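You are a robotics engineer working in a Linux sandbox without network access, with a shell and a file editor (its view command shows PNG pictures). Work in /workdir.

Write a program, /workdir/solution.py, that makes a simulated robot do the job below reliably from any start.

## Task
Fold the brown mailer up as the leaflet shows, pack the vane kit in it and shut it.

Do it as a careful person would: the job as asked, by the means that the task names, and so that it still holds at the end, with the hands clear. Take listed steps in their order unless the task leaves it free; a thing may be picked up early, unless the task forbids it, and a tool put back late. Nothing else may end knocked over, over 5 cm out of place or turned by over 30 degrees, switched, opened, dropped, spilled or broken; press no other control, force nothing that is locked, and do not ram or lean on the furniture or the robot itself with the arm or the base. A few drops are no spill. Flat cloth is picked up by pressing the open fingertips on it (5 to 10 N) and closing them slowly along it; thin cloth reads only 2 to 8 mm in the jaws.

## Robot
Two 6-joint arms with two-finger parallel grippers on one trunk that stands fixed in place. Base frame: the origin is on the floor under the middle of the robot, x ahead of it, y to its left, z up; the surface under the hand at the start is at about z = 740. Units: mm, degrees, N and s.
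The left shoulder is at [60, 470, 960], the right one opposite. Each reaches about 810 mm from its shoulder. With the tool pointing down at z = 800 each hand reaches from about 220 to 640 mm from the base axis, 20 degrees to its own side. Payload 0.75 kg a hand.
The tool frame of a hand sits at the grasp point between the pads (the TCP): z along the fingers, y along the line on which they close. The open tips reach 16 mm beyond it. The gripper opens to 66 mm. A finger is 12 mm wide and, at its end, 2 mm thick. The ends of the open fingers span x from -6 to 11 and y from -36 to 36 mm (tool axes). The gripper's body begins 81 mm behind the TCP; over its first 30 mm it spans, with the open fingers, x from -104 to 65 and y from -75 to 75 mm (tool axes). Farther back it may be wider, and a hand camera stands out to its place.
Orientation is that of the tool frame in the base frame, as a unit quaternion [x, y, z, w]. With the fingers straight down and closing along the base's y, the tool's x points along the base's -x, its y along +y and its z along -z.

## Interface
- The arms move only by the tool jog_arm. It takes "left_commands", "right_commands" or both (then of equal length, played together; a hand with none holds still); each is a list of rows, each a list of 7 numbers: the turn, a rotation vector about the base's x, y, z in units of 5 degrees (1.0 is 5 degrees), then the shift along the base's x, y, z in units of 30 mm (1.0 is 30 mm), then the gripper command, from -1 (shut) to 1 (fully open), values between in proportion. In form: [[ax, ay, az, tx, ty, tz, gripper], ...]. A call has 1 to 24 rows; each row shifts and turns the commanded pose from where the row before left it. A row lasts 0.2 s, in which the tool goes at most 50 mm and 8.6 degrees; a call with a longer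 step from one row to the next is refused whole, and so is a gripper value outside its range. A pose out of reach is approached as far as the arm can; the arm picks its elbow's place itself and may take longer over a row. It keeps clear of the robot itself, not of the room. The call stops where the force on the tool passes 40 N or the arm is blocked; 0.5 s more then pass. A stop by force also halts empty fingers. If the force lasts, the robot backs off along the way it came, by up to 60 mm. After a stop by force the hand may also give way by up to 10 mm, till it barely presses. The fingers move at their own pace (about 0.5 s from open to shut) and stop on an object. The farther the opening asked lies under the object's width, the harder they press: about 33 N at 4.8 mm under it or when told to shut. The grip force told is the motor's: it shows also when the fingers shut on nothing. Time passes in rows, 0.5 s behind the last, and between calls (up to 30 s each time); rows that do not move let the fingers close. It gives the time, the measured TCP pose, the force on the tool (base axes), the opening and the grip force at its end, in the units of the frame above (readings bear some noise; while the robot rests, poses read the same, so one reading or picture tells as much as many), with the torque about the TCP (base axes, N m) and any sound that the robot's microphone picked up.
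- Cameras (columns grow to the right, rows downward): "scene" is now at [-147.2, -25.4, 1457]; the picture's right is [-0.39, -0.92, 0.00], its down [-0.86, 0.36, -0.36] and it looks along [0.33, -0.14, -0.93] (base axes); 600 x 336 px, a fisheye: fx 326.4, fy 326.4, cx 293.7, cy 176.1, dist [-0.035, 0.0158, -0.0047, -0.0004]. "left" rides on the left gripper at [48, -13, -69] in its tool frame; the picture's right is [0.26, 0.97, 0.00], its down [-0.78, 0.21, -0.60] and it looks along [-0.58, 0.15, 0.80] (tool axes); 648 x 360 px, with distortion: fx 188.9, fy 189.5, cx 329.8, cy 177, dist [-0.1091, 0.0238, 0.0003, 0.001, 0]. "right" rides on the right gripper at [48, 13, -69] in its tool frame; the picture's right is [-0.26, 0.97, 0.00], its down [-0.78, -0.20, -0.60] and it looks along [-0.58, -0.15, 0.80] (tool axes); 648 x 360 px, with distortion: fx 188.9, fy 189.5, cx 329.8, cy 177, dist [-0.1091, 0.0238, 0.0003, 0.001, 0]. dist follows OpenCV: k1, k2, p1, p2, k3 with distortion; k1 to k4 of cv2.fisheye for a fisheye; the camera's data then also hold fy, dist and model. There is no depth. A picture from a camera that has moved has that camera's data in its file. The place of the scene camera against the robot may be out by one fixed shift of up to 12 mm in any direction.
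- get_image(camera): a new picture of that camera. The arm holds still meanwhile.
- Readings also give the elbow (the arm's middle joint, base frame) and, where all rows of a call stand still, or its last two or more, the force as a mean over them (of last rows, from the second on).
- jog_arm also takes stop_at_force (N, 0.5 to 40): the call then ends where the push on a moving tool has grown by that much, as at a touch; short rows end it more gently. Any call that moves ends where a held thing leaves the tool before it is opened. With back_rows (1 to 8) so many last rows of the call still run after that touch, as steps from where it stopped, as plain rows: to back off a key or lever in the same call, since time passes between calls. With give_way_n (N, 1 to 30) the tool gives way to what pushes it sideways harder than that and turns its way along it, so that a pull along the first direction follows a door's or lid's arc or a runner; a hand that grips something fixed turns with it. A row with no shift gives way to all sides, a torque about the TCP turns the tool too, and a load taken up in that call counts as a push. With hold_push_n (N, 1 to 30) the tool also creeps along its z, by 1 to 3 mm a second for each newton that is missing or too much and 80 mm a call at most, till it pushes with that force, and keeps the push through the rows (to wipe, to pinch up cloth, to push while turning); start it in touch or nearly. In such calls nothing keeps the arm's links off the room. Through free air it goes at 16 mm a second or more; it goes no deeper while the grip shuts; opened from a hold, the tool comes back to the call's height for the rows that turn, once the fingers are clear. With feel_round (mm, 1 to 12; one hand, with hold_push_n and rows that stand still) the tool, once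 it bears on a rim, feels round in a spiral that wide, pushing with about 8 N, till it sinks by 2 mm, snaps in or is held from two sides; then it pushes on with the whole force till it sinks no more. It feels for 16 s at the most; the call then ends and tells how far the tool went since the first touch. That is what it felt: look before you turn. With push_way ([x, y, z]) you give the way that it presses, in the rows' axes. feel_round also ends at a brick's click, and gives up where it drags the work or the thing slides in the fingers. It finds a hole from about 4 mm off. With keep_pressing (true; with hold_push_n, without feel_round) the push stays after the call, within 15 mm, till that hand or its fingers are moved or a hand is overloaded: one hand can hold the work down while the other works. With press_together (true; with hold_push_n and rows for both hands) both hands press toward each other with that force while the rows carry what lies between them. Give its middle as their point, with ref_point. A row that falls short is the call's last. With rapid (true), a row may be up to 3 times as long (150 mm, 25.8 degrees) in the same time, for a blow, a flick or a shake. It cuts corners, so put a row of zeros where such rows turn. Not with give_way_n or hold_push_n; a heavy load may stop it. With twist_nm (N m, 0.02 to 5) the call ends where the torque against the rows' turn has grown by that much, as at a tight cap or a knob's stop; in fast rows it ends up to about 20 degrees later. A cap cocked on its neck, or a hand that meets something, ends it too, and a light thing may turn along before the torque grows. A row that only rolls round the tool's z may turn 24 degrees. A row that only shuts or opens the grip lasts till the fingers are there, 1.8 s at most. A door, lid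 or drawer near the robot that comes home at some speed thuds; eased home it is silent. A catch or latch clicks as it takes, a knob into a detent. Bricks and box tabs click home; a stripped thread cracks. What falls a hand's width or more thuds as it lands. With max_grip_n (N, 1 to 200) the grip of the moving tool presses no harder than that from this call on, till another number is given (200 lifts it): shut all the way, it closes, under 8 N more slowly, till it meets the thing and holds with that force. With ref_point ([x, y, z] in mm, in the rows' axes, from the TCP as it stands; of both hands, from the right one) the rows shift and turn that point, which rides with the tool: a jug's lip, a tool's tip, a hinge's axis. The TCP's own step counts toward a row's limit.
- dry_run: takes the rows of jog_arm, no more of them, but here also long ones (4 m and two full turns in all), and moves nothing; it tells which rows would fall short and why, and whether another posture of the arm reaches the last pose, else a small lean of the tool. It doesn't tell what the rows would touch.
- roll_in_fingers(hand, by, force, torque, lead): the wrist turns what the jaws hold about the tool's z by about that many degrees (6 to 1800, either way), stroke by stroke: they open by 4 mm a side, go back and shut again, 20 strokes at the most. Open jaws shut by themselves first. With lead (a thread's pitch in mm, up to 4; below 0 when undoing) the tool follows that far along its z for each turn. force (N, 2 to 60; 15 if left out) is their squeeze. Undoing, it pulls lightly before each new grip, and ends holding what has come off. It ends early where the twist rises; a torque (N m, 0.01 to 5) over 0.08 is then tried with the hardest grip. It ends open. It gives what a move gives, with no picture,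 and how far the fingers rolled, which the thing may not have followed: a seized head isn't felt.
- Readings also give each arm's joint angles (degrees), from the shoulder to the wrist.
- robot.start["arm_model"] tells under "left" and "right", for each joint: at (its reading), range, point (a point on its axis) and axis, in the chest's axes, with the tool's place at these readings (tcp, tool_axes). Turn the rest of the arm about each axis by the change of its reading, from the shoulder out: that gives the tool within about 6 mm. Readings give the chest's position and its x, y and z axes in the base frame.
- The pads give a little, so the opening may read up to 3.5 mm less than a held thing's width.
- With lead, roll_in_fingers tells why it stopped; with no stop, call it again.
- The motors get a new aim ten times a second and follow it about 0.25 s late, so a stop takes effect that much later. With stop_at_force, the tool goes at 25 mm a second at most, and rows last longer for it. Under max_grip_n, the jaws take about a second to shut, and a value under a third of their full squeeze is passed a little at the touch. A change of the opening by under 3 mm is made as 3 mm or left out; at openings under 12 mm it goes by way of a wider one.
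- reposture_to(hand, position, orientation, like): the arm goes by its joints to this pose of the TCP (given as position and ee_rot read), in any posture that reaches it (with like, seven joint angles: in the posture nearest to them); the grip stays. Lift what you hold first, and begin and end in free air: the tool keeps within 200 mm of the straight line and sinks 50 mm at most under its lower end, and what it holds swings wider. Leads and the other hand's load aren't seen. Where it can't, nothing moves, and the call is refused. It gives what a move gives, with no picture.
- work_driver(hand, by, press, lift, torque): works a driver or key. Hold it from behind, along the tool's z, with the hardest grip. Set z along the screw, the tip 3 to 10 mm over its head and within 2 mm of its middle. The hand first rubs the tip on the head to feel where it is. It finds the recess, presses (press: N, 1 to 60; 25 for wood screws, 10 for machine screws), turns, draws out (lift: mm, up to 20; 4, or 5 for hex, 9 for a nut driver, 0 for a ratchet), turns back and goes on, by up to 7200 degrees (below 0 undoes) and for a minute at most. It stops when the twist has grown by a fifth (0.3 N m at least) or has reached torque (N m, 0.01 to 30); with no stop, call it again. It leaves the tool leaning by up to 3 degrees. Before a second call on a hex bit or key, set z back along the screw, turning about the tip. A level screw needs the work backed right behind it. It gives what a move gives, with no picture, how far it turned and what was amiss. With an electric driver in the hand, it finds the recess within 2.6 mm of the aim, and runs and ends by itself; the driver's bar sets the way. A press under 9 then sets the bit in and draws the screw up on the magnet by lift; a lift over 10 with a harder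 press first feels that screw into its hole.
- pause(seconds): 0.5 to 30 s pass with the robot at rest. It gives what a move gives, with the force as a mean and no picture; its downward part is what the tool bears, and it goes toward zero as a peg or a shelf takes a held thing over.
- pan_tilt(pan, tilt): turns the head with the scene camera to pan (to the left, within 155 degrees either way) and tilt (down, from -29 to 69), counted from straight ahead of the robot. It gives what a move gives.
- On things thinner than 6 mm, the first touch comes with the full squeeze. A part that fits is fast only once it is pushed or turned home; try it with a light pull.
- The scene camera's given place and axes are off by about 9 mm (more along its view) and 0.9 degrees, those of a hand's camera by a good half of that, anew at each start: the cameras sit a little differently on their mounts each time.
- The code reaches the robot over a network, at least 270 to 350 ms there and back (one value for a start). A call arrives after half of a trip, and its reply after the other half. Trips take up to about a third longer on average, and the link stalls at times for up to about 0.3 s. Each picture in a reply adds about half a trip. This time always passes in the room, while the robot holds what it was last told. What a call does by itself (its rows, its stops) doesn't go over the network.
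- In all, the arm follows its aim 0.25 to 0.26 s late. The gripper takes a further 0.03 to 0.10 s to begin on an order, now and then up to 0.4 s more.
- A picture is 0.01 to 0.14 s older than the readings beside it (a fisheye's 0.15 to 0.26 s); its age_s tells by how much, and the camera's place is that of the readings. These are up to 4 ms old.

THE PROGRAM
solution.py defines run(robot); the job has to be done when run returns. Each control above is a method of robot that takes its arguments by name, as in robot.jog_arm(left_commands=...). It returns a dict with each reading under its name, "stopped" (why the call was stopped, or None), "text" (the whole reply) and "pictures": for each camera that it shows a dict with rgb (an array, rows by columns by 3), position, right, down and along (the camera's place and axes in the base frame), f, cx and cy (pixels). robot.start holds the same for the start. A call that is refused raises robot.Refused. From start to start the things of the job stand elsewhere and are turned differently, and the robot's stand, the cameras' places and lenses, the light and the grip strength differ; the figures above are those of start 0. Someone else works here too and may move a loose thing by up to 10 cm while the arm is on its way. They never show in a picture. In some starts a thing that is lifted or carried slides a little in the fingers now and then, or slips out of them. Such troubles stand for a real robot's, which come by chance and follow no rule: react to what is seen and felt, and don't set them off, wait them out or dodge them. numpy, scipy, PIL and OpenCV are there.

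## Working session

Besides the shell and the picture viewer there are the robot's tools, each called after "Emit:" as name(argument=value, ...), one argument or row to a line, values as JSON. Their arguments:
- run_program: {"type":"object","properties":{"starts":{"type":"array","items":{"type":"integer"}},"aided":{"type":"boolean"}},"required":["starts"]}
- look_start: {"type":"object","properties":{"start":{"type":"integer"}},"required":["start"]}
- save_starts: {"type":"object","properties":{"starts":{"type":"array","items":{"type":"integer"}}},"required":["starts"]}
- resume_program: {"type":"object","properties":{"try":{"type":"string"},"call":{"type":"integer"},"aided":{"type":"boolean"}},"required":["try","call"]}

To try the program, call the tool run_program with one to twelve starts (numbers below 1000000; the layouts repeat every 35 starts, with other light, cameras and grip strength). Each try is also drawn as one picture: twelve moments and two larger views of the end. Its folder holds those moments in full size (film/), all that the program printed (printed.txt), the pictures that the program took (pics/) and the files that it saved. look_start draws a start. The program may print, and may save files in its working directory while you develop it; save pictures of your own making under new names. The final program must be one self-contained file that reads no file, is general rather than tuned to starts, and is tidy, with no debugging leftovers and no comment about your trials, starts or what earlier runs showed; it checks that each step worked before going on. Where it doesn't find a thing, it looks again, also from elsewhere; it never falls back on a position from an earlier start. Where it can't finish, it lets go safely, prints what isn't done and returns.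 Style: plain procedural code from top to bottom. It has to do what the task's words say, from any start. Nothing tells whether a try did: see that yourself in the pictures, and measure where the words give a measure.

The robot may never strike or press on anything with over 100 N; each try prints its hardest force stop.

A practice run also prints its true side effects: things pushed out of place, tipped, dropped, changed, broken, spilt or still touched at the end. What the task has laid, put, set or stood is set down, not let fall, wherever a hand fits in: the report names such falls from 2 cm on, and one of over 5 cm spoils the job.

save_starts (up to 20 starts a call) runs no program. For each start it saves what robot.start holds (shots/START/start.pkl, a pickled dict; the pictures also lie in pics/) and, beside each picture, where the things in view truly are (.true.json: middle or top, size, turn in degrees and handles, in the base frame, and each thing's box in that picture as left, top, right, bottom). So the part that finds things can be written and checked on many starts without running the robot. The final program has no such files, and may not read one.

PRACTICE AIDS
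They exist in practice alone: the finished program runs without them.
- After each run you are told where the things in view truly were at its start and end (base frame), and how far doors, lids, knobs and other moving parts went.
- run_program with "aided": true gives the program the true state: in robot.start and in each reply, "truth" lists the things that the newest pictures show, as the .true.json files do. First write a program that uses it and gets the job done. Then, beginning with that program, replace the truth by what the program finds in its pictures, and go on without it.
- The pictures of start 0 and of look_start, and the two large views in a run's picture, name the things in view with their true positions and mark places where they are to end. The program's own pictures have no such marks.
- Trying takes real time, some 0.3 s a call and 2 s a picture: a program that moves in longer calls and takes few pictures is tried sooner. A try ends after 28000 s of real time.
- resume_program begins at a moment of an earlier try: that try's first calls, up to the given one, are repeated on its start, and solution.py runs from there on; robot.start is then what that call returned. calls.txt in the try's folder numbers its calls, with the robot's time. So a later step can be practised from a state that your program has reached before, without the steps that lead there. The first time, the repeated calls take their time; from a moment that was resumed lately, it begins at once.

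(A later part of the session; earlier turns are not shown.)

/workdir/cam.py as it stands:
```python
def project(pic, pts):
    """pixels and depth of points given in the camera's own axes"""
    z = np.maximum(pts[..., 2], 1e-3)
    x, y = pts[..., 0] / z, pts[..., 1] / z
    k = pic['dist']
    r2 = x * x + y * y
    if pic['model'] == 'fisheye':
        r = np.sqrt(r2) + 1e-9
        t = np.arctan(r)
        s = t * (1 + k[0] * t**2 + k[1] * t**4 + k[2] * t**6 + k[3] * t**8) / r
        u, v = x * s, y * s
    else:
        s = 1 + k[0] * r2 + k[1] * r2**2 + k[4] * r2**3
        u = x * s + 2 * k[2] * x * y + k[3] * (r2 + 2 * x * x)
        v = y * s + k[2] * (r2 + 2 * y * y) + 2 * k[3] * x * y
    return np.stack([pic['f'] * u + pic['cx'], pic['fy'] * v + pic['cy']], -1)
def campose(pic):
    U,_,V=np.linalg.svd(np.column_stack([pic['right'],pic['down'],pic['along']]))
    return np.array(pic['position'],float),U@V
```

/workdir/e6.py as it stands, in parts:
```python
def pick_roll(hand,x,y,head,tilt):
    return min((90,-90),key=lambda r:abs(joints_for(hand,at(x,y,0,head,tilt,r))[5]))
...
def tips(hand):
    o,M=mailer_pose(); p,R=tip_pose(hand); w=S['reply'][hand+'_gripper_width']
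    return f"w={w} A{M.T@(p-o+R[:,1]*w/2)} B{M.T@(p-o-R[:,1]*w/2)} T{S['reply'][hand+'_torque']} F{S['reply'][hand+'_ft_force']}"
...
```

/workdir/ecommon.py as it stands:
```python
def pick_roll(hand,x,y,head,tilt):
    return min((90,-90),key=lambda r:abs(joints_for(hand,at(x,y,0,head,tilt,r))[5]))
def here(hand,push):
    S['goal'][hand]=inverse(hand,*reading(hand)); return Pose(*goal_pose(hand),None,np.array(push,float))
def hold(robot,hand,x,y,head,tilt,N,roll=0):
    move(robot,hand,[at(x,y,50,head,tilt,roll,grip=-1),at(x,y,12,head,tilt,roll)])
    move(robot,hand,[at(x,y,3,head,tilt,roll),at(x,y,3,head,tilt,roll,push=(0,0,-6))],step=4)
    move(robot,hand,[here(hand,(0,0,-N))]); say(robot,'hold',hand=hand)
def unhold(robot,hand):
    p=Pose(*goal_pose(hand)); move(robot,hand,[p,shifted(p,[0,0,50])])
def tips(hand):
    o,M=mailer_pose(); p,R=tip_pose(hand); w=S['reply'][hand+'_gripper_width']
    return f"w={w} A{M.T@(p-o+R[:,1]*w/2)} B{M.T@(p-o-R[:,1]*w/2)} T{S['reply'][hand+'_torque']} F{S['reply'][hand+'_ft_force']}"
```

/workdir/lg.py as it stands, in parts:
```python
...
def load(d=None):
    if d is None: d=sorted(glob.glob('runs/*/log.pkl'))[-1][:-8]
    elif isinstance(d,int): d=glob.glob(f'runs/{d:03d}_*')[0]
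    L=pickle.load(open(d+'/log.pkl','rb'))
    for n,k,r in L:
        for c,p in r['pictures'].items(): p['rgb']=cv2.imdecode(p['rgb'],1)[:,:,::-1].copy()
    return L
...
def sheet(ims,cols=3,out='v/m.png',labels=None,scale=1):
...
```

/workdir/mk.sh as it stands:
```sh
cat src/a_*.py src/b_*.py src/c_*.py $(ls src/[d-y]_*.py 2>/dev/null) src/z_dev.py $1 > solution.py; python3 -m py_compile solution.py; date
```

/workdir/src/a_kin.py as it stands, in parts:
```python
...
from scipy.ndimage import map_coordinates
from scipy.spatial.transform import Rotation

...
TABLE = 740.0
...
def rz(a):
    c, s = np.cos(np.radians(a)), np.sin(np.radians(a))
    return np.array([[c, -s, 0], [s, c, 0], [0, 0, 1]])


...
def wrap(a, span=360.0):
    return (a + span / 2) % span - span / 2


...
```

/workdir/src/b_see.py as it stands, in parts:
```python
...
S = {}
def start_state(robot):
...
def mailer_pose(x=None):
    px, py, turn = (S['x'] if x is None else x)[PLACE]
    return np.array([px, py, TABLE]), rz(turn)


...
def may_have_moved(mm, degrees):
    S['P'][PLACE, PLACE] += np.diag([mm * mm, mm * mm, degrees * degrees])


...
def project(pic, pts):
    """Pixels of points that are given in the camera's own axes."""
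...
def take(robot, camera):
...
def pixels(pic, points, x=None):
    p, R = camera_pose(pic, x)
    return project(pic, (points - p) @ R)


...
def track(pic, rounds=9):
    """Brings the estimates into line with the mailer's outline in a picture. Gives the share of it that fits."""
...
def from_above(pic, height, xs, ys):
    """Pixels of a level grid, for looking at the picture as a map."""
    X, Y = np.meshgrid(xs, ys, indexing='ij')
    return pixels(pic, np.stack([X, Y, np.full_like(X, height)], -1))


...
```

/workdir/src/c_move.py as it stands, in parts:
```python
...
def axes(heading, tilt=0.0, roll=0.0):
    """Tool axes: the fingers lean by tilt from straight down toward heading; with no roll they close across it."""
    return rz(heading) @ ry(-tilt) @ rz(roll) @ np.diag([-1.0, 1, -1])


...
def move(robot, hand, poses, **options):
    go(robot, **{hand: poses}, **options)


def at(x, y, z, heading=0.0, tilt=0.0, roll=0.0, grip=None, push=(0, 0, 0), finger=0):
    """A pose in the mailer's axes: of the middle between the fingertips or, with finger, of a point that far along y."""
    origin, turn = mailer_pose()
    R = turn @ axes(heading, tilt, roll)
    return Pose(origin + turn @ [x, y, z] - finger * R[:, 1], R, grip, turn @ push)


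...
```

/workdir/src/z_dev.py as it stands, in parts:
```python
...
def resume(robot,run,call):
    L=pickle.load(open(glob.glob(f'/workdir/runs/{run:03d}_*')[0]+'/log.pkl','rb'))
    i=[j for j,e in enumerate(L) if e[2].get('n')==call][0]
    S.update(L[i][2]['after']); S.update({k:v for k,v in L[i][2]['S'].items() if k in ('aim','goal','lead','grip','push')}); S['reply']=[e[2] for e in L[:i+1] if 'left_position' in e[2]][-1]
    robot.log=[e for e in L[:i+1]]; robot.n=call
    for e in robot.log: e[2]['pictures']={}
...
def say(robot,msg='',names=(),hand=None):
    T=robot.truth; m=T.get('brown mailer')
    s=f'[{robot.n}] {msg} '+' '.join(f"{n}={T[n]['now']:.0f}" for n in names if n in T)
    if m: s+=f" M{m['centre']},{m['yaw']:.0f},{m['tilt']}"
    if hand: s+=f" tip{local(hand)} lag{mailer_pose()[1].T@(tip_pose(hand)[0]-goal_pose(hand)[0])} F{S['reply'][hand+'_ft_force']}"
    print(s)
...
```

Emit:
resume_program(
  try="009_start9",
  call=17,
  aided=true,
)

```text
start 9: the program crashed; ended at 37 s after 5 calls; force stops 1, the hardest at 43 N; side effects: none; picture: runs/013_start9/film.png
truly, at the start (base frame, mm): brown mailer middle [349.0, 27.0, 741.0], turned -67.0 degrees; vane kit middle [481.0, -197.0, 753.0], turned -141.0 degrees; brown mailer inside top [352.0, 29.0, 743.0], turned -67.0 degrees; brown mailer right front ear middle [319.0, -102.0, 741.0], turned to -0.0 degrees (shut 90.0, open 0.0); brown mailer left outer wall middle [304.0, 133.0, 741.0], turned to -0.0 degrees (shut 90.0, open 0.0); brown mailer left wall top middle [292.0, 160.0, 741.0], turned to 0.0 degrees (shut 90.0, open 0.0); brown mailer left back ear middle [378.0, 156.0, 741.0], turned to 0.0 degrees (shut 90.0, open 0.0); brown mailer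 left inner wall middle [281.0, 187.0, 741.0], turned to 0.0 degrees (shut 90.0, open 0.0); brown mailer right wall top middle [405.0, -106.0, 741.0], turned to 0.0 degrees (shut 90.0, open 0.0); brown mailer right inner wall middle [416.0, -133.0, 741.0], turned to 0.0 degrees (shut 90.0, open 0.0); brown mailer right outer wall middle [393.0, -79.0, 741.0], turned to -0.0 degrees (shut 90.0, open 0.0); brown mailer left front ear middle [235.0, 96.0, 741.0], turned to -0.0 degrees (shut 90.0, open 0.0); brown mailer back wall middle [422.0, 58.0, 741.0], turned to -0.0 degrees (shut 90.0, open 0.0); brown mailer front wall middle [276.0, -4.0, 741.0], turned to 0.0 degrees (shut 90.0, open 0.0); brown mailer left lid wing middle [456.0, 177.0, 741.0], turned to 0.0 degrees (shut 90.0, open 0.0); brown mailer right back ear middle [462.0, -42.0, 741.0], turned to 0.0 degrees (shut 90.0, open 0.0)
truly, at the end (base frame, mm): brown mailer middle [349.0, 27.0, 741.0], turned -67.0 degrees; vane kit middle [481.0, -197.0, 753.0], turned -141.0 degrees; brown mailer inside top [352.0, 29.0, 743.0], turned -67.0 degrees; brown mailer right inner wall middle [416.0, -133.0, 741.0], turned to 0.0 degrees (shut 90.0, open 0.0); brown mailer right wall top middle [405.0, -106.0, 741.0], turned to 0.0 degrees (shut 90.0, open 0.0); brown mailer right outer wall middle [393.0, -79.0, 741.0], turned to -0.0 degrees (shut 90.0, open 0.0); brown mailer right front ear middle [319.0, -102.0, 741.0], turned to -0.0 degrees (shut 90.0, open 0.0); brown mailer right back ear middle [462.0, -42.0, 741.0], turned to 0.0 degrees (shut 90.0, open 0.0); brown mailer right lid wing middle [531.0, 0.0, 741.0], turned to 0.0 degrees (shut 90.0, open 0.0); brown mailer front wall middle [276.0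, -4.0, 741.0], turned to 0.0 degrees (shut 90.0, open 0.0); brown mailer back wall middle [422.0, 58.0, 741.0], turned to -0.0 degrees (shut 90.0, open 0.0); brown mailer lid middle [493.0, 88.0, 741.0], turned to -0.0 degrees (shut 90.0, open 0.0); brown mailer left inner wall middle [281.0, 187.0, 741.0], turned to 0.0 degrees (shut 90.0, open 0.0); brown mailer left wall top middle [292.0, 160.0, 741.0], turned to 0.0 degrees (shut 90.0, open 0.0); brown mailer left back ear middle [378.0, 156.0, 741.0], turned to 0.0 degrees (shut 90.0, open 0.0); brown mailer left outer wall middle [304.0, 133.0, 741.0], turned to -0.0 degrees (shut 90.0, open 0.0)
truly, parts that move: brown mailer right front ear turns from 90 (shut) to 0 (open) degrees: -0 at the start, -0 to -0 on the way, -0 at the end; brown mailer left outer wall turns from 90 (shut) to 0 (open) degrees: -0 at the start, -0 to -0 on the way, -0 at the end; brown mailer left wall top turns from 90 (shut) to 0 (open) degrees: 0 at the start, 0 to 0 on the way, 0 at the end; brown mailer left back ear turns from 90 (shut) to 0 (open) degrees: 0 at the start, 0 to 0 on the way, 0 at the end; brown mailer left inner wall turns from 90 (shut) to 0 (open) degrees: 0 at the start, 0 to 0 on the way, 0 at the end; brown mailer right wall top turns from 90 (shut) to 0 (open) degrees: 0 at the start, 0 to 0 on the way, 0 at the end; brown mailer right inner wall turns from 90 (shut) to 0 (open) degrees: 0 at the start, 0 to 0 on the way, 0 at the end; brown mailer right outer wall turns from 90 (shut) to 0 (open) degrees: -0 at the start, -0 to -0 on the way, -0 at the end
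--- 15 18
[21] down w=65.5 A[134.4  -3.8   5.1] B[199.7  -3.2   0.7] T[-1.2, -0.12, -0.16] F[1.7, 4.3, 35.4] right inner=0 right top=0 right outer=-0 M[349.0, 27.0, 741.0],-67,0
Traceback (most recent call last):
  File "solution.py", line 576, in run
    try: main(robot)
         ~~~~^^^^^^^
  File "solution.py", line 608, in main
    pinch(robot,'right',198.6,0,180,15,18,[4,12,22,35],['right inner','right top','right outer'])
    ~~~~~^^^^^^^^^^^^^^^^^^^^^^^^^^^^^^^^^^^^^^^^^^^^^^^^^^^^^^^^^^^^^^^^^^^^^^^^^^^^^^^^^^^^^^^^
  File "solution.py", line 597, in pinch
    move(robot,hand,[f(2.7,t0,down=P,grip=-1)],max_grip_n=G,rest=3); say(robot,'shut '+tips(hand),names)
    ~~~~^^^^^^^^^^^^^^^^^^^^^^^^^^^^^^^^^^^^^^^^^^^^^^^^^^^^^^^^^^^
  File "solution.py", line 526, in move
    go(robot, **{hand: poses}, **options)
    ~~^^^^^^^^^^^^^^^^^^^^^^^^^^^^^^^^^^^
  File "solution.py", line 504, in go
    raise Trouble('a move was stopped: ' + str(S['reply']['stopped']))
<run_path>.Trouble: a move was stopped: stopped in row 1 (right hand): the force on the tool passed its limit at 43 N (the readings are from after the stop); the commanded pose is now the measured one
```

```bash
cd /workdir && cat > e6b.py <<'E'
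def pinch(robot,hand,x,y,head,G,P,psis,names,t0=2.8):
    d=rz(head)@[1,0,0]; roll=pick_roll(hand,x,y,head,-20); sg=np.sign(axes(head,0,roll)[:,1]@d)
    def f(z,t,w=66,down=0,grip=None,a=62):
        return at(x+a*d[0],y+a*d[1],z,head,t,roll,grip=grip,push=(0,0,-down),finger=w/2*sg)
    move(robot,hand,[f(70,t0,grip=1),f(14,t0)]); may_have_moved(3,1); track(take(robot,hand)); take(robot,'scene'); print('---',G,P)
    move(robot,hand,[f(2.7,t0),f(2.7,t0,down=P)],step=4); say(robot,'down '+tips(hand),names)
    for i in range(3):
        lever=np.cross([0,0,1],S['reply'][hand+'_torque'])@(mailer_pose()[1]@d)/S['reply'][hand+'_ft_force'][2]*1000
        if abs(lever)<24: break
        t0+=0.6*np.sign(lever); move(robot,hand,[f(2.7,t0,down=P)],step=4); say(robot,f'lever {lever:.0f} '+tips(hand))
    move(robot,hand,[f(2.7,t0,down=P,grip=-1)],max_grip_n=G,rest=3); say(robot,'shut '+tips(hand),names)
    w=S['reply'][hand+'_gripper_width']; a=62-(66-w)/2; last=0
    for psi in psis:
        move(robot,hand,[f(2.7,t,w,P,a=a) for t in np.linspace(-last,-psi,3)[1:]],step=7); say(robot,f'{psi} '+tips(hand),names); last=psi
        if S['reply'][hand+'_gripper_width']<35: break
    take(robot,hand)
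    move(robot,hand,[f(2.7,-psi,w,a=a),f(40,-psi,w,a=a),f(70,-psi,66,a=a+10,grip=1)]); say(robot,'off',names)
    S['reply']=robot.pause(seconds=5); say(robot,'5s',names)
    may_have_moved(10,3); track(take(robot,'scene'))
def main(robot):
    resume(robot,9,17)
    pinch(robot,'right',198.6,0,180,12,11,[4,12,22,35],['right inner','right top','right outer'])
    pinch(robot,'right',60,-105.4,90,12,11,[4,12,22,32],['front'])
E
python3 - <<'E'
s=open('/workdir/src/z_dev.py').read()
s=s.replace("""    try: main(robot)
    finally""","""    try: main(robot)
    except Trouble as e: print('TROUBLE',e)
    finally""")
s=s.replace("""if m: s+=f" M{m['centre']},{m['yaw']:.0f},{m['tilt']}\"""","""if m: s+=" M%.0f,%.0f,%.0f,%.0f"%(*m['centre'][:2],m['yaw'],m['tilt'])""")
open('/workdir/src/z_dev.py','w').write(s)
E
cat ecommon.py e6b.py > e6.py; sh mk.sh e6.py
```

```text
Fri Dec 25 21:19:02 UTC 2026
```

Emit:
resume_program(
  try="009_start9",
  call=17,
  aided=true,
)

```text
start 9: the program ran to its end; ended at 102 s after 28 calls; force stops 0; side effects: none; picture: runs/014_start9/film.png
truly, at the start (base frame, mm): brown mailer middle [349.0, 27.0, 741.0], turned -67.0 degrees; vane kit middle [481.0, -197.0, 753.0], turned -141.0 degrees; brown mailer inside top [352.0, 29.0, 743.0], turned -67.0 degrees; brown mailer right front ear middle [319.0, -102.0, 741.0], turned to -0.0 degrees (shut 90.0, open 0.0); brown mailer left outer wall middle [304.0, 133.0, 741.0], turned to -0.0 degrees (shut 90.0, open 0.0); brown mailer left wall top middle [292.0, 160.0, 741.0], turned to 0.0 degrees (shut 90.0, open 0.0); brown mailer left back ear middle [378.0, 156.0, 741.0], turned to 0.0 degrees (shut 90.0, open 0.0); brown mailer left inner wall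 middle [281.0, 187.0, 741.0], turned to 0.0 degrees (shut 90.0, open 0.0); brown mailer right wall top middle [405.0, -106.0, 741.0], turned to 0.0 degrees (shut 90.0, open 0.0); brown mailer right inner wall middle [416.0, -133.0, 741.0], turned to 0.0 degrees (shut 90.0, open 0.0); brown mailer right outer wall middle [393.0, -79.0, 741.0], turned to -0.0 degrees (shut 90.0, open 0.0); brown mailer left front ear middle [235.0, 96.0, 741.0], turned to -0.0 degrees (shut 90.0, open 0.0); brown mailer back wall middle [422.0, 58.0, 741.0], turned to -0.0 degrees (shut 90.0, open 0.0); brown mailer front wall middle [276.0, -4.0, 741.0], turned to 0.0 degrees (shut 90.0, open 0.0); brown mailer left lid wing middle [456.0, 177.0, 741.0], turned to 0.0 degrees (shut 90.0, open 0.0); brown mailer right back ear middle [462.0, -42.0, 741.0], turned to 0.0 degrees (shut 90.0, open 0.0)
truly, at the end (base frame, mm): brown mailer middle [333.0, 20.0, 742.0], turned -68.0 degrees; vane kit middle [481.0, -197.0, 753.0], turned -141.0 degrees; brown mailer inside top [336.0, 21.0, 743.0], turned -68.0 degrees; brown mailer right front ear middle [301.0, -109.0, 744.0], turned to 0.0 degrees (shut 90.0, open 0.0); brown mailer front wall middle [260.0, -10.0, 744.0], turned to 6.5 degrees (shut 90.0, open 0.0); brown mailer right outer wall middle [376.0, -87.0, 742.0], turned to 0.0 degrees (shut 90.0, open 0.0); brown mailer right wall top middle [387.0, -115.0, 742.0], turned to 0.4 degrees (shut 90.0, open 0.0); brown mailer right inner wall middle [398.0, -141.0, 748.0], turned to 13.3 degrees (shut 90.0, open 0.0); brown mailer right back ear middle [445.0, -51.0, 742.0], turned to 0.0 degrees (shut 90.0, open 0.0); brown mailer back wall middle [406.0, 49.0, 742.0],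 turned to -0.0 degrees (shut 90.0, open 0.0); brown mailer left front ear middle [220.0, 91.0, 744.0], turned to 0.1 degrees (shut 90.0, open 0.0); brown mailer left outer wall middle [289.0, 126.0, 742.0], turned to 0.1 degrees (shut 90.0, open 0.0); brown mailer right lid wing middle [514.0, -10.0, 742.0], turned to 0.0 degrees (shut 90.0, open 0.0); brown mailer left back ear middle [364.0, 149.0, 742.0], turned to 0.1 degrees (shut 90.0, open 0.0); brown mailer lid middle [478.0, 78.0, 742.0], turned to 0.0 degrees (shut 90.0, open 0.0); brown mailer left wall top middle [278.0, 154.0, 742.0], turned to -0.0 degrees (shut 90.0, open 0.0)
truly, parts that move: brown mailer right front ear turns from 90 (shut) to 0 (open) degrees: -0 at the start, -0 to -0 on the way, 0 at the end; brown mailer left outer wall turns from 90 (shut) to 0 (open) degrees: -0 at the start, -0 to 0.2 on the way, 0.1 at the end; brown mailer left wall top turns from 90 (shut) to 0 (open) degrees: 0 at the start, 0 to 0 on the way, -0 at the end; brown mailer left back ear turns from 90 (shut) to 0 (open) degrees: 0 at the start, 0 to 0.1 on the way, 0.1 at the end; brown mailer left inner wall turns from 90 (shut) to 0 (open) degrees: 0 at the start, 0 to 0 on the way, -0 at the end; brown mailer right wall top turns from 90 (shut) to 0 (open) degrees: 0 at the start, 0 to 13.6 on the way, 0.4 at the end; brown mailer right inner wall turns from 90 (shut) to 0 (open) degrees: 0 at the start, -0.1 to 35.5 on the way, 13.3 at the end; brown mailer right outer wall turns from 90 (shut) to 0 (open) degrees: -0 at the start, -0.3 to 0.1 on the way, 0 at the end
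--- 12 11
[21] down w=65.8 A[134.6  -5.8   4.3] B[200.3  -5.6   0.8] T[-0.85, -0.13, -0.18] F[-2.8, -0.6, 25.1] right inner=0 right top=0 right outer=-0 M349,27,-67,0
[22] lever -33 w=65.5 A[134.8  -5.8   3.6] B[200.3  -5.6   0.8] T[-0.25, 0.02, -0.09] F[-5.0, -0.8, 19.7]  M349,27,-67,0
[23] shut w=63.3 A[136.5  -5.4   3.3] B[199.7  -5.4   0.8] T[0.46, 0.28, -0.01] F[-4.2, -4.4, 23.5] right inner=-0 right top=1 right outer=-0 M350,26,-67,0
[24] 4 w=63.0 A[136.3  -5.7   3.4] B[199.2  -5.6   7.7] T[0.63, 0.24, 0.06] F[-5.7, -4.9, 20.6] right inner=4 right top=4 right outer=-0 M350,26,-67,0
[25] 12 w=62.6 A[136.3  -5.7   3.6] B[197.6  -5.6  16.4] T[0.55, 0.45, -0.02] F[-7.1, -5.8, 22.3] right inner=9 right top=8 right outer=-0 M350,26,-67,0
[26] 22 w=60.5 A[137.1  -5.1   3.9] B[193.2  -5.2  26.4] T[0.4, 0.41, -0.07] F[-4.8, -3.9, 20.6] right inner=16 right top=14 right outer=-0 M349,26,-67,0
[27] 35 w=52.8 A[143.8  -4.3   4.2] B[186.9  -4.4  34.7] T[0.34, 0.18, -0.1] F[-6.8, -8.9, 21.2] right inner=31 right top=10 right outer=-0 M349,27,-67,0
[29] off right inner=13 right top=0 right outer=-0 M348,30,-66,0
[30] 5s right inner=13 right top=0 right outer=-0 M348,30,-66,0
--- 12 11
[35] down w=65.5 A[  61.9 -108.8    0.4] B[ 62.2 -43.4   3. ] T[0.01, -0.73, -0.13] F[-0.6, -0.2, 24.3] front=0 M348,30,-66,0
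[36] lever 28 w=65.8 A[  61.9 -109.3    0.2] B[ 62.1 -43.6   3.1] T[-0.23, 0.15, -0.09] F[2.4, 2.8, 15.7]  M348,30,-66,0
[37] shut w=60.5 A[  61.7 -107.9    0.2] B[ 61.9 -47.5   3.1] T[0.02, -0.31, 0.0] F[1.8, 0.6, 11.5] front=0 M346,29,-66,0
[38] 4 w=58.4 A[  61.9 -106.8    8.8] B[ 61.8 -48.6   3.4] T[0.22, -0.65, -0.04] F[-0.6, -3.7, 16.1] front=9 M346,30,-66,0
[39] 12 w=58.1 A[  61.8 -105.1   16.8] B[ 61.7 -48.6   3.3] T[0.12, -0.53, -0.04] F[-0.9, -2.1, 16.3] front=18 M346,30,-66,0
[40] 22 w=43.8 A[ 62.5 -95.5  21.2] B[ 62.5 -55.3   3.9] T[0.15, -0.25, 0.05] F[2.5, 2.2, 14.0] front=6 M343,28,-67,0
[41] 32 w=18.5 A[ 64.3 -83.7  14.9] B[ 64.8 -68.3   4.6] T[0.03, 0.06, -0.02] F[0.5, -0.7, 7.1] front=6 M335,21,-68,0
[43] off front=6 M333,20,-68,0
[44] 5s front=6 M333,20,-68,0
```

```bash
cd /workdir && cat > top.py <<'E'
import pickle,sys,json,glob
from lg import *
import importlib.util
exec(open('src/a_kin.py').read()); exec(open('src/b_see.py').read())
ims=[];lab=[]
for s in range(35):
    st=pickle.load(open(f'shots/{s}/start.pkl','rb')); p=st['pictures']['scene']
    R=np.column_stack([p['right'],p['down'],p['along']])
    X,Y=np.meshgrid(np.arange(800,150,-4.),np.arange(520,-480,-4.),indexing='ij')
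    uv=project(p,(np.stack([X,Y,X*0+740],-1)-p['position'])@R).astype(np.float32)
    im=cv2.remap(p['rgb'],uv[...,0],uv[...,1],cv2.INTER_LINEAR)
    for x in (300,400,500,600): im[(800-x)//4,::6]=(255,0,0)
    im[::6,130]=(255,0,0)
    ims.append(im);lab.append(s)
sheet(ims,6,labels=lab)
E
python3 top.py
```

```text
(no output)
```

View /workdir/v/m.png

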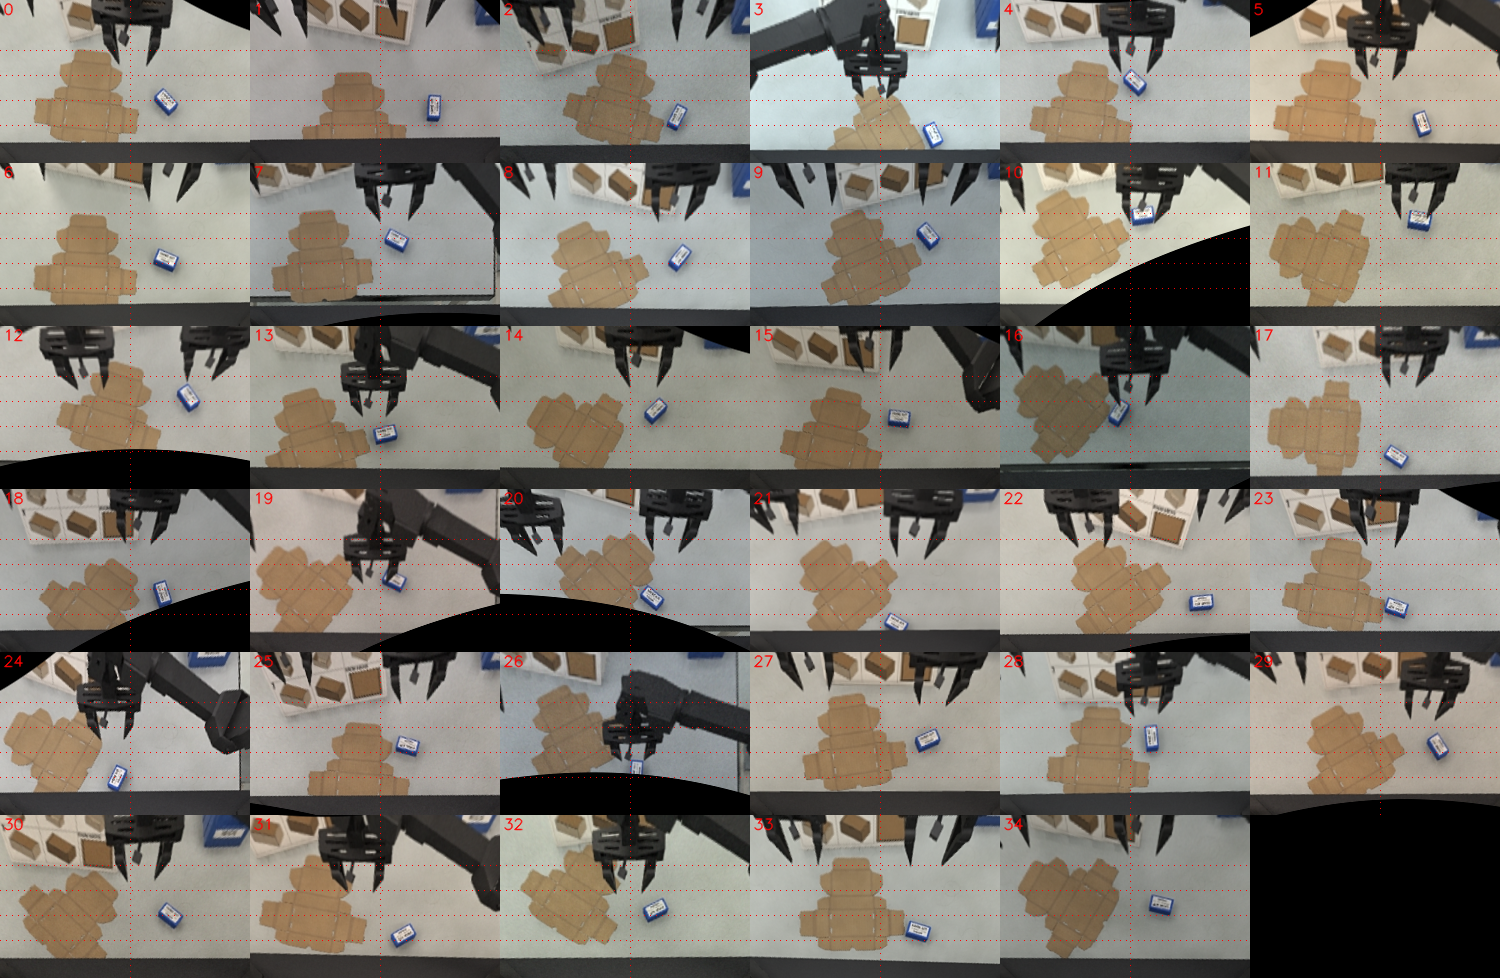

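```bash
cd /workdir && cat > t1.py <<'E'
import pickle,json,glob
from lg import *
ims=[];lab=[]
for s in range(35):
    st=pickle.load(open(f'shots/{s}/start.pkl','rb'))
    for c in ('scene','right'):
        f=glob.glob(f'shots/{s}/pics/*{c}.true.json')[0]
        k=[t for t in json.load(open(f))['things'] if t['name']=='vane kit']
        if not k or 'box' not in k[0]: continue
        b=k[0]['box']; cx,cy=(b[0]+b[2])//2,(b[1]+b[3])//2
        im=np.pad(st['pictures'][c]['rgb'],((40,40),(40,40),(0,0)))[cy+5:cy+75,cx+5:cx+75]
        if im.shape[:2]==(70,70) and len(ims)<40: ims.append(cv2.resize(im,None,fx=2,fy=2,interpolation=cv2.INTER_CUBIC)); lab.append(f'{s}{c[0]}')
sheet(ims,10,labels=lab)
E
python3 t1.py
```

```text
(no output)
```

View /workdir/v/m.png

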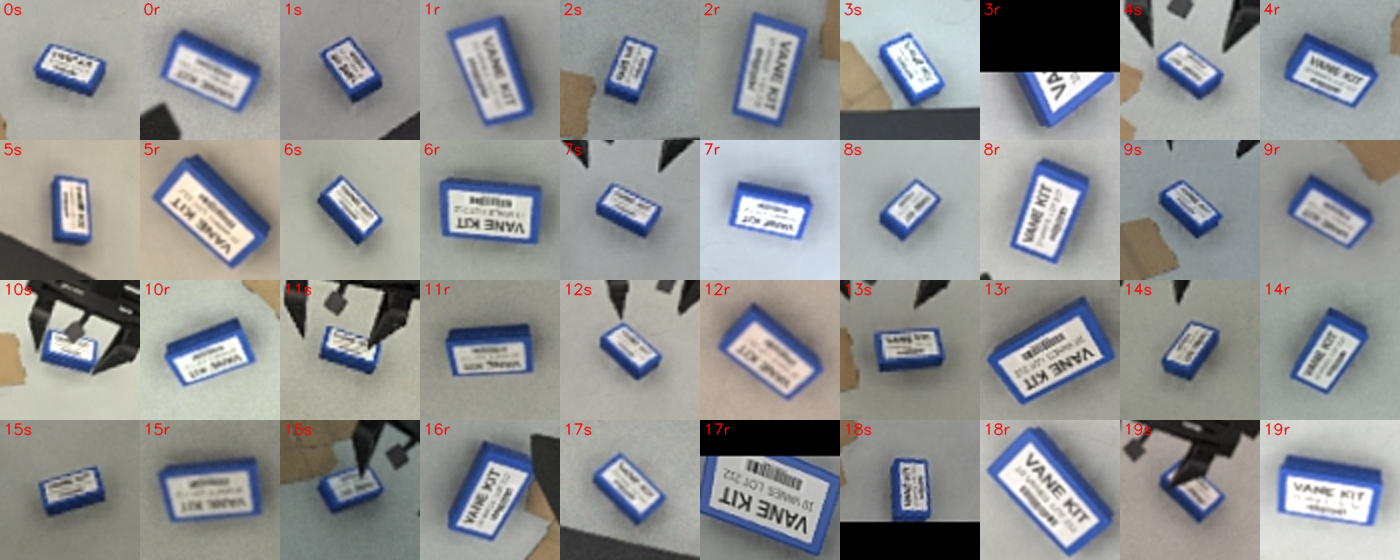

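```bash
cd /workdir && cat t_blank.py; cat >> src/b_see.py <<'E'


KIT = np.array([86.0, 48.0, 26.0])


def find_kit(pic, floor=TABLE):
    """Place and turn of the blue box with the white label, or None."""
    blue = ((pic['blue'] > 0.1) & (pic['blue'] > 0.2 * pic['light'])).astype(np.uint8)
    count, labels = cv2.connectedComponents(cv2.dilate(blue, np.ones((5, 5))))
    xs, ys = np.arange(50, 750, 8.0), np.arange(-550, 550, 8.0)
    grid = from_above(pic, floor + KIT[2] / 2, xs, ys)
    corners = np.array([[x, y, z] for x in (-0.5, 0.5) for y in (-0.5, 0.5) for z in (0, 1)]) * KIT
    ways = np.array([rz(a)[:2, 0] for a in range(0, 360, 12)]).T
    best = (0.045, None)
    for k in range(1, count):
        blob = np.argwhere((labels == k) & (blue > 0))[:, ::-1]
        if len(blob) < 50:
            continue
        inside = cv2.fillConvexPoly(np.zeros_like(blue), cv2.convexHull(blob.astype(np.int32)), 1)
        gap = np.linalg.norm(grid - blob.mean(0), axis=2)
        if not 0.15 < blue[inside > 0].mean() < 0.85 or gap.min() > 12:
            continue
        i, j = np.unravel_index(gap.argmin(), gap.shape)
        extent = (blob @ ways).max(0)

        def miss(kit):
            return (pixels(pic, corners @ rz(kit[2]).T + [kit[0], kit[1], floor]) @ ways).max(0) - extent

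        for turn in (0, 60, 120):
            fit = least_squares(miss, [xs[i], ys[j], turn], loss='soft_l1')
            error = np.sqrt(np.mean(fit.fun**2) / inside.sum())
            if error < best[0]:
                best = (error, fit.x)
    return best[1]
E
sed -i 's/^from scipy.spatial.transform import Rotation/from scipy.optimize import least_squares\nfrom scipy.spatial.transform import Rotation/' src/a_kin.py
cat > t_kit.py <<'E'
import pickle,json,glob,time
for f in ('a_kin','b_see','c_move'): exec(open(f'src/{f}.py').read().replace("    return best[1]\n","    S['err']=best[0]; return best[1]\n"))
np.set_printoptions(precision=0,suppress=True)
class Rb:
    def __init__(s,st): s.start=st
    def get_image(s,camera): return s.start
for s in range(35):
    st=pickle.load(open(f'shots/{s}/start.pkl','rb')); r=Rb(st); start_state(r); o=''
    for c in ('scene','right','left'):
        k=[t for t in json.load(open(glob.glob(f'shots/{s}/pics/*{c}.true.json')[0]))['things'] if t['name']=='vane kit']
        t=time.time(); g=find_kit(take(r,c))
        o+=f" {c[0]}:"+('none'+('!' if k else '') if g is None else 'FALSE'+str(g) if not k else f"{g[:2]-k[0]['centre'][:2]}{wrap(g[2]-k[0]['yaw'],180):.0f} e{S['err']:.3f}")
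    print(s,o)
E
python3 t_kit.py
```

```text
import pickle,json,time,types
exec(open('src/a_kin.py').read()); exec(open('src/b_see.py').read())
np.set_printoptions(precision=1,suppress=True,linewidth=170)
for s in range(0,35):
    d=pickle.load(open(f'shots/{s}/start.pkl','rb')); S.clear()
    rb=types.SimpleNamespace(start=d,get_image=lambda camera:d); start_state(rb)
    T=[t for t in json.load(open(f'shots/{s}/pics/000_scene.true.json'))['things'] if t['name']=='brown mailer'][0]; tr=np.r_[T['centre'][:2],T['yaw']]
    t0=time.time(); pic=take(rb,'scene'); a=find_blank(pic); e0=S['x'][PLACE]-tr; b=track(pic); e1=S['x'][PLACE]-tr; o=[]
    for h in HANDS:
        pic=take(rb,h); o+=[find_mount(pic),round(float(track(pic)),2)]
    print(s,round(float(a),2),e0,round(float(b),2),e1,o,S['x'][PLACE]-tr,S['mount']['left'][0]-[47.5,-13,-69.6],round(time.time()-t0,1))
0  s:[13. -0.]-1 e0.042 r:[12. -1.]4 e0.035 l:none!
1  s:[26. 11.]2 e0.041 r:[ 2. -5.]1 e0.028 l:none!
2  s:none! r:[-5.  3.]-5 e0.028 l:none!
3  s:[-15.   8.]2 e0.044 r:none! l:none!
4  s:none! r:[ 18. -19.]-1 e0.043 l:[-8. -3.]-1 e0.034
5  s:none! r:none! l:none!
6  s:none! r:[  1. -10.]3 e0.019 l:[15. -6.]3 e0.032
7  s:none! r:[-4. 28.]-0 e0.042 l:none!
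8  s:none! r:none! l:none!
9  s:none! r:none! l:none!
10  s:none! r:none! l:none!
11  s:[ 24. -16.]2 e0.035 r:none! l:none!
12  s:[12. -7.]-1 e0.035 r:[ 1. -5.]-2 e0.033 l:none!
13  s:[13. 10.]1 e0.037 r:none! l:none!
14  s:none! r:[-5. 11.]-1 e0.031 l:[ 22. -13.]2 e0.012
15  s:none! r:[  1. -13.]-1 e0.033 l:[ 4. -6.]3 e0.032
16  s:none! r:[ 8. 13.]2 e0.026 l:none!
17  s:[-9.  3.]-0 e0.043 r:none! l:none!
18  s:[26. -8.]0 e0.026 r:[ -3. -25.]3 e0.019 l:none!
19  s:none! r:[  7. -13.]2 e0.040 l:none!
20  s:[ 2. -3.]-0 e0.044 r:none! l:none!
21  s:none! r:[ 37. -16.]3 e0.023 l:none!
22  s:[11. -7.]-0 e0.030 r:[ -6. -13.]4 e0.044 l:none!
23  s:[10.  5.]-2 e0.043 r:none! l:none!
24  s:none! r:[-5. -3.]1 e0.011 l:none!
25  s:none! r:[-3. -6.]-6 e0.039 l:none!
26  s:none! r:[ -6. -17.]-2 e0.031 l:none!
27  s:[ 29. -11.]-0 e0.036 r:[-5. -5.]0 e0.028 l:none!
28  s:[27. -7.]1 e0.041 r:[-13.  -5.]-3 e0.030 l:none!
29  s:none! r:none! l:none!
30  s:[7. 0.]-1 e0.044 r:none! l:none!
31  s:[14. 17.]-0 e0.032 r:[ -9. -16.]1 e0.035 l:none!
32  s:[ 16. -10.]2 e0.035 r:none! l:none!
33  s:[ -5. -12.]-1 e0.030 r:[-4.  3.]-1 e0.032 l:none!
34  s:[16.  5.]-2 e0.037 r:[ 3. -7.]3 e0.042 l:none!
```

```bash
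cd /workdir && python3 - <<'E'
s=open('src/b_see.py').read()
s=s.replace("""            return (pixels(pic, corners @ rz(kit[2]).T + [kit[0], kit[1], floor]) @ ways).max(0) - extent
""","""            short = (pixels(pic, corners @ rz(kit[2]).T + [kit[0], kit[1], floor]) @ ways).max(0) - extent
            return short - 0.75 * short.mean()
""").replace("best = (0.045, None)","best = (0.04, None)")
open('src/b_see.py','w').write(s)
E
python3 t_kit.py
```

```text
0  s:[12. -0.]1 e0.016 r:[11. -0.]4 e0.021 l:none!
1  s:[25. 11.]3 e0.020 r:[ 2. -5.]1 e0.018 l:none!
2  s:[  1. -12.]-0 e0.025 r:[-5.  3.]-4 e0.014 l:none!
3  s:[-15.   8.]1 e0.019 r:none! l:none!
4  s:[10.  4.]1 e0.021 r:[ 16. -19.]1 e0.015 l:[-8. -4.]-2 e0.014
5  s:[  6. -15.]-1 e0.020 r:[10. -1.]4 e0.022 l:none!
6  s:[19.  5.]0 e0.026 r:[  1. -10.]3 e0.015 l:[14. -7.]2 e0.012
7  s:[19. -8.]0 e0.021 r:[-5. 28.]0 e0.018 l:[-25.  24.]-4 e0.027
8  s:[ -0. -10.]-2 e0.025 r:[-5. 12.]-0 e0.024 l:none!
9  s:[16. 11.]0 e0.019 r:[22.  7.]1 e0.020 l:[-30.   0.]-2 e0.024
10  s:[21.  2.]3 e0.031 r:[-16.  -4.]4 e0.025 l:none!
11  s:[ 24. -16.]2 e0.023 r:[ 1. 20.]0 e0.024 l:[-3. 27.]-3 e0.037
12  s:[11. -7.]-0 e0.016 r:[ 1. -5.]-1 e0.016 l:none!
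13  s:[12. 10.]-1 e0.019 r:[-3. -3.]-1 e0.022 l:none!
14  s:[ 1. -2.]-1 e0.023 r:[-5. 11.]-2 e0.015 l:[ 22. -13.]2 e0.008
15  s:[7. 9.]-1 e0.027 r:[  1. -13.]-3 e0.017 l:[ 4. -7.]1 e0.015
16  s:[ 1. -5.]-3 e0.023 r:[ 7. 13.]0 e0.013 l:[ 5. 14.]2 e0.020
17  s:[-9.  3.]-0 e0.024 r:none! l:none!
18  s:[26. -8.]1 e0.010 r:[ -3. -25.]3 e0.017 l:none!
19  s:[ 10. -10.]-1 e0.034 r:[  6. -13.]2 e0.019 l:none!
20  s:[ 2. -3.]1 e0.018 r:[ 14. -18.]3 e0.017 l:none!
21  s:none! r:[ 37. -16.]3 e0.009 l:none!
22  s:[11. -7.]-0 e0.012 r:[ -7. -13.]4 e0.025 l:none!
23  s:[9. 5.]-1 e0.019 r:[22.  2.]3 e0.018 l:none!
24  s:[18.  9.]-0 e0.022 r:[-5. -3.]1 e0.007 l:none!
25  s:[10. -7.]-2 e0.030 r:[-4. -6.]-5 e0.017 l:none!
26  s:none! r:[ -7. -17.]-1 e0.016 l:none!
27  s:[ 28. -10.]-1 e0.018 r:[-5. -5.]-0 e0.013 l:none!
28  s:[27. -7.]1 e0.019 r:[-14.  -5.]-3 e0.015 l:none!
29  s:[20.  8.]1 e0.022 r:[ 1. -7.]2 e0.019 l:none!
30  s:[6. 0.]0 e0.023 r:[-1. 11.]-1 e0.027 l:none!
31  s:[14. 17.]-1 e0.015 r:[-10. -15.]1 e0.018 l:none!
32  s:[ 15. -10.]0 e0.016 r:none! l:none!
33  s:[ -5. -11.]-1 e0.019 r:[-4.  3.]-2 e0.016 l:none!
34  s:[15.  5.]-1 e0.022 r:[ 2. -6.]2 e0.018 l:[-6. 30.]-2 e0.038
```

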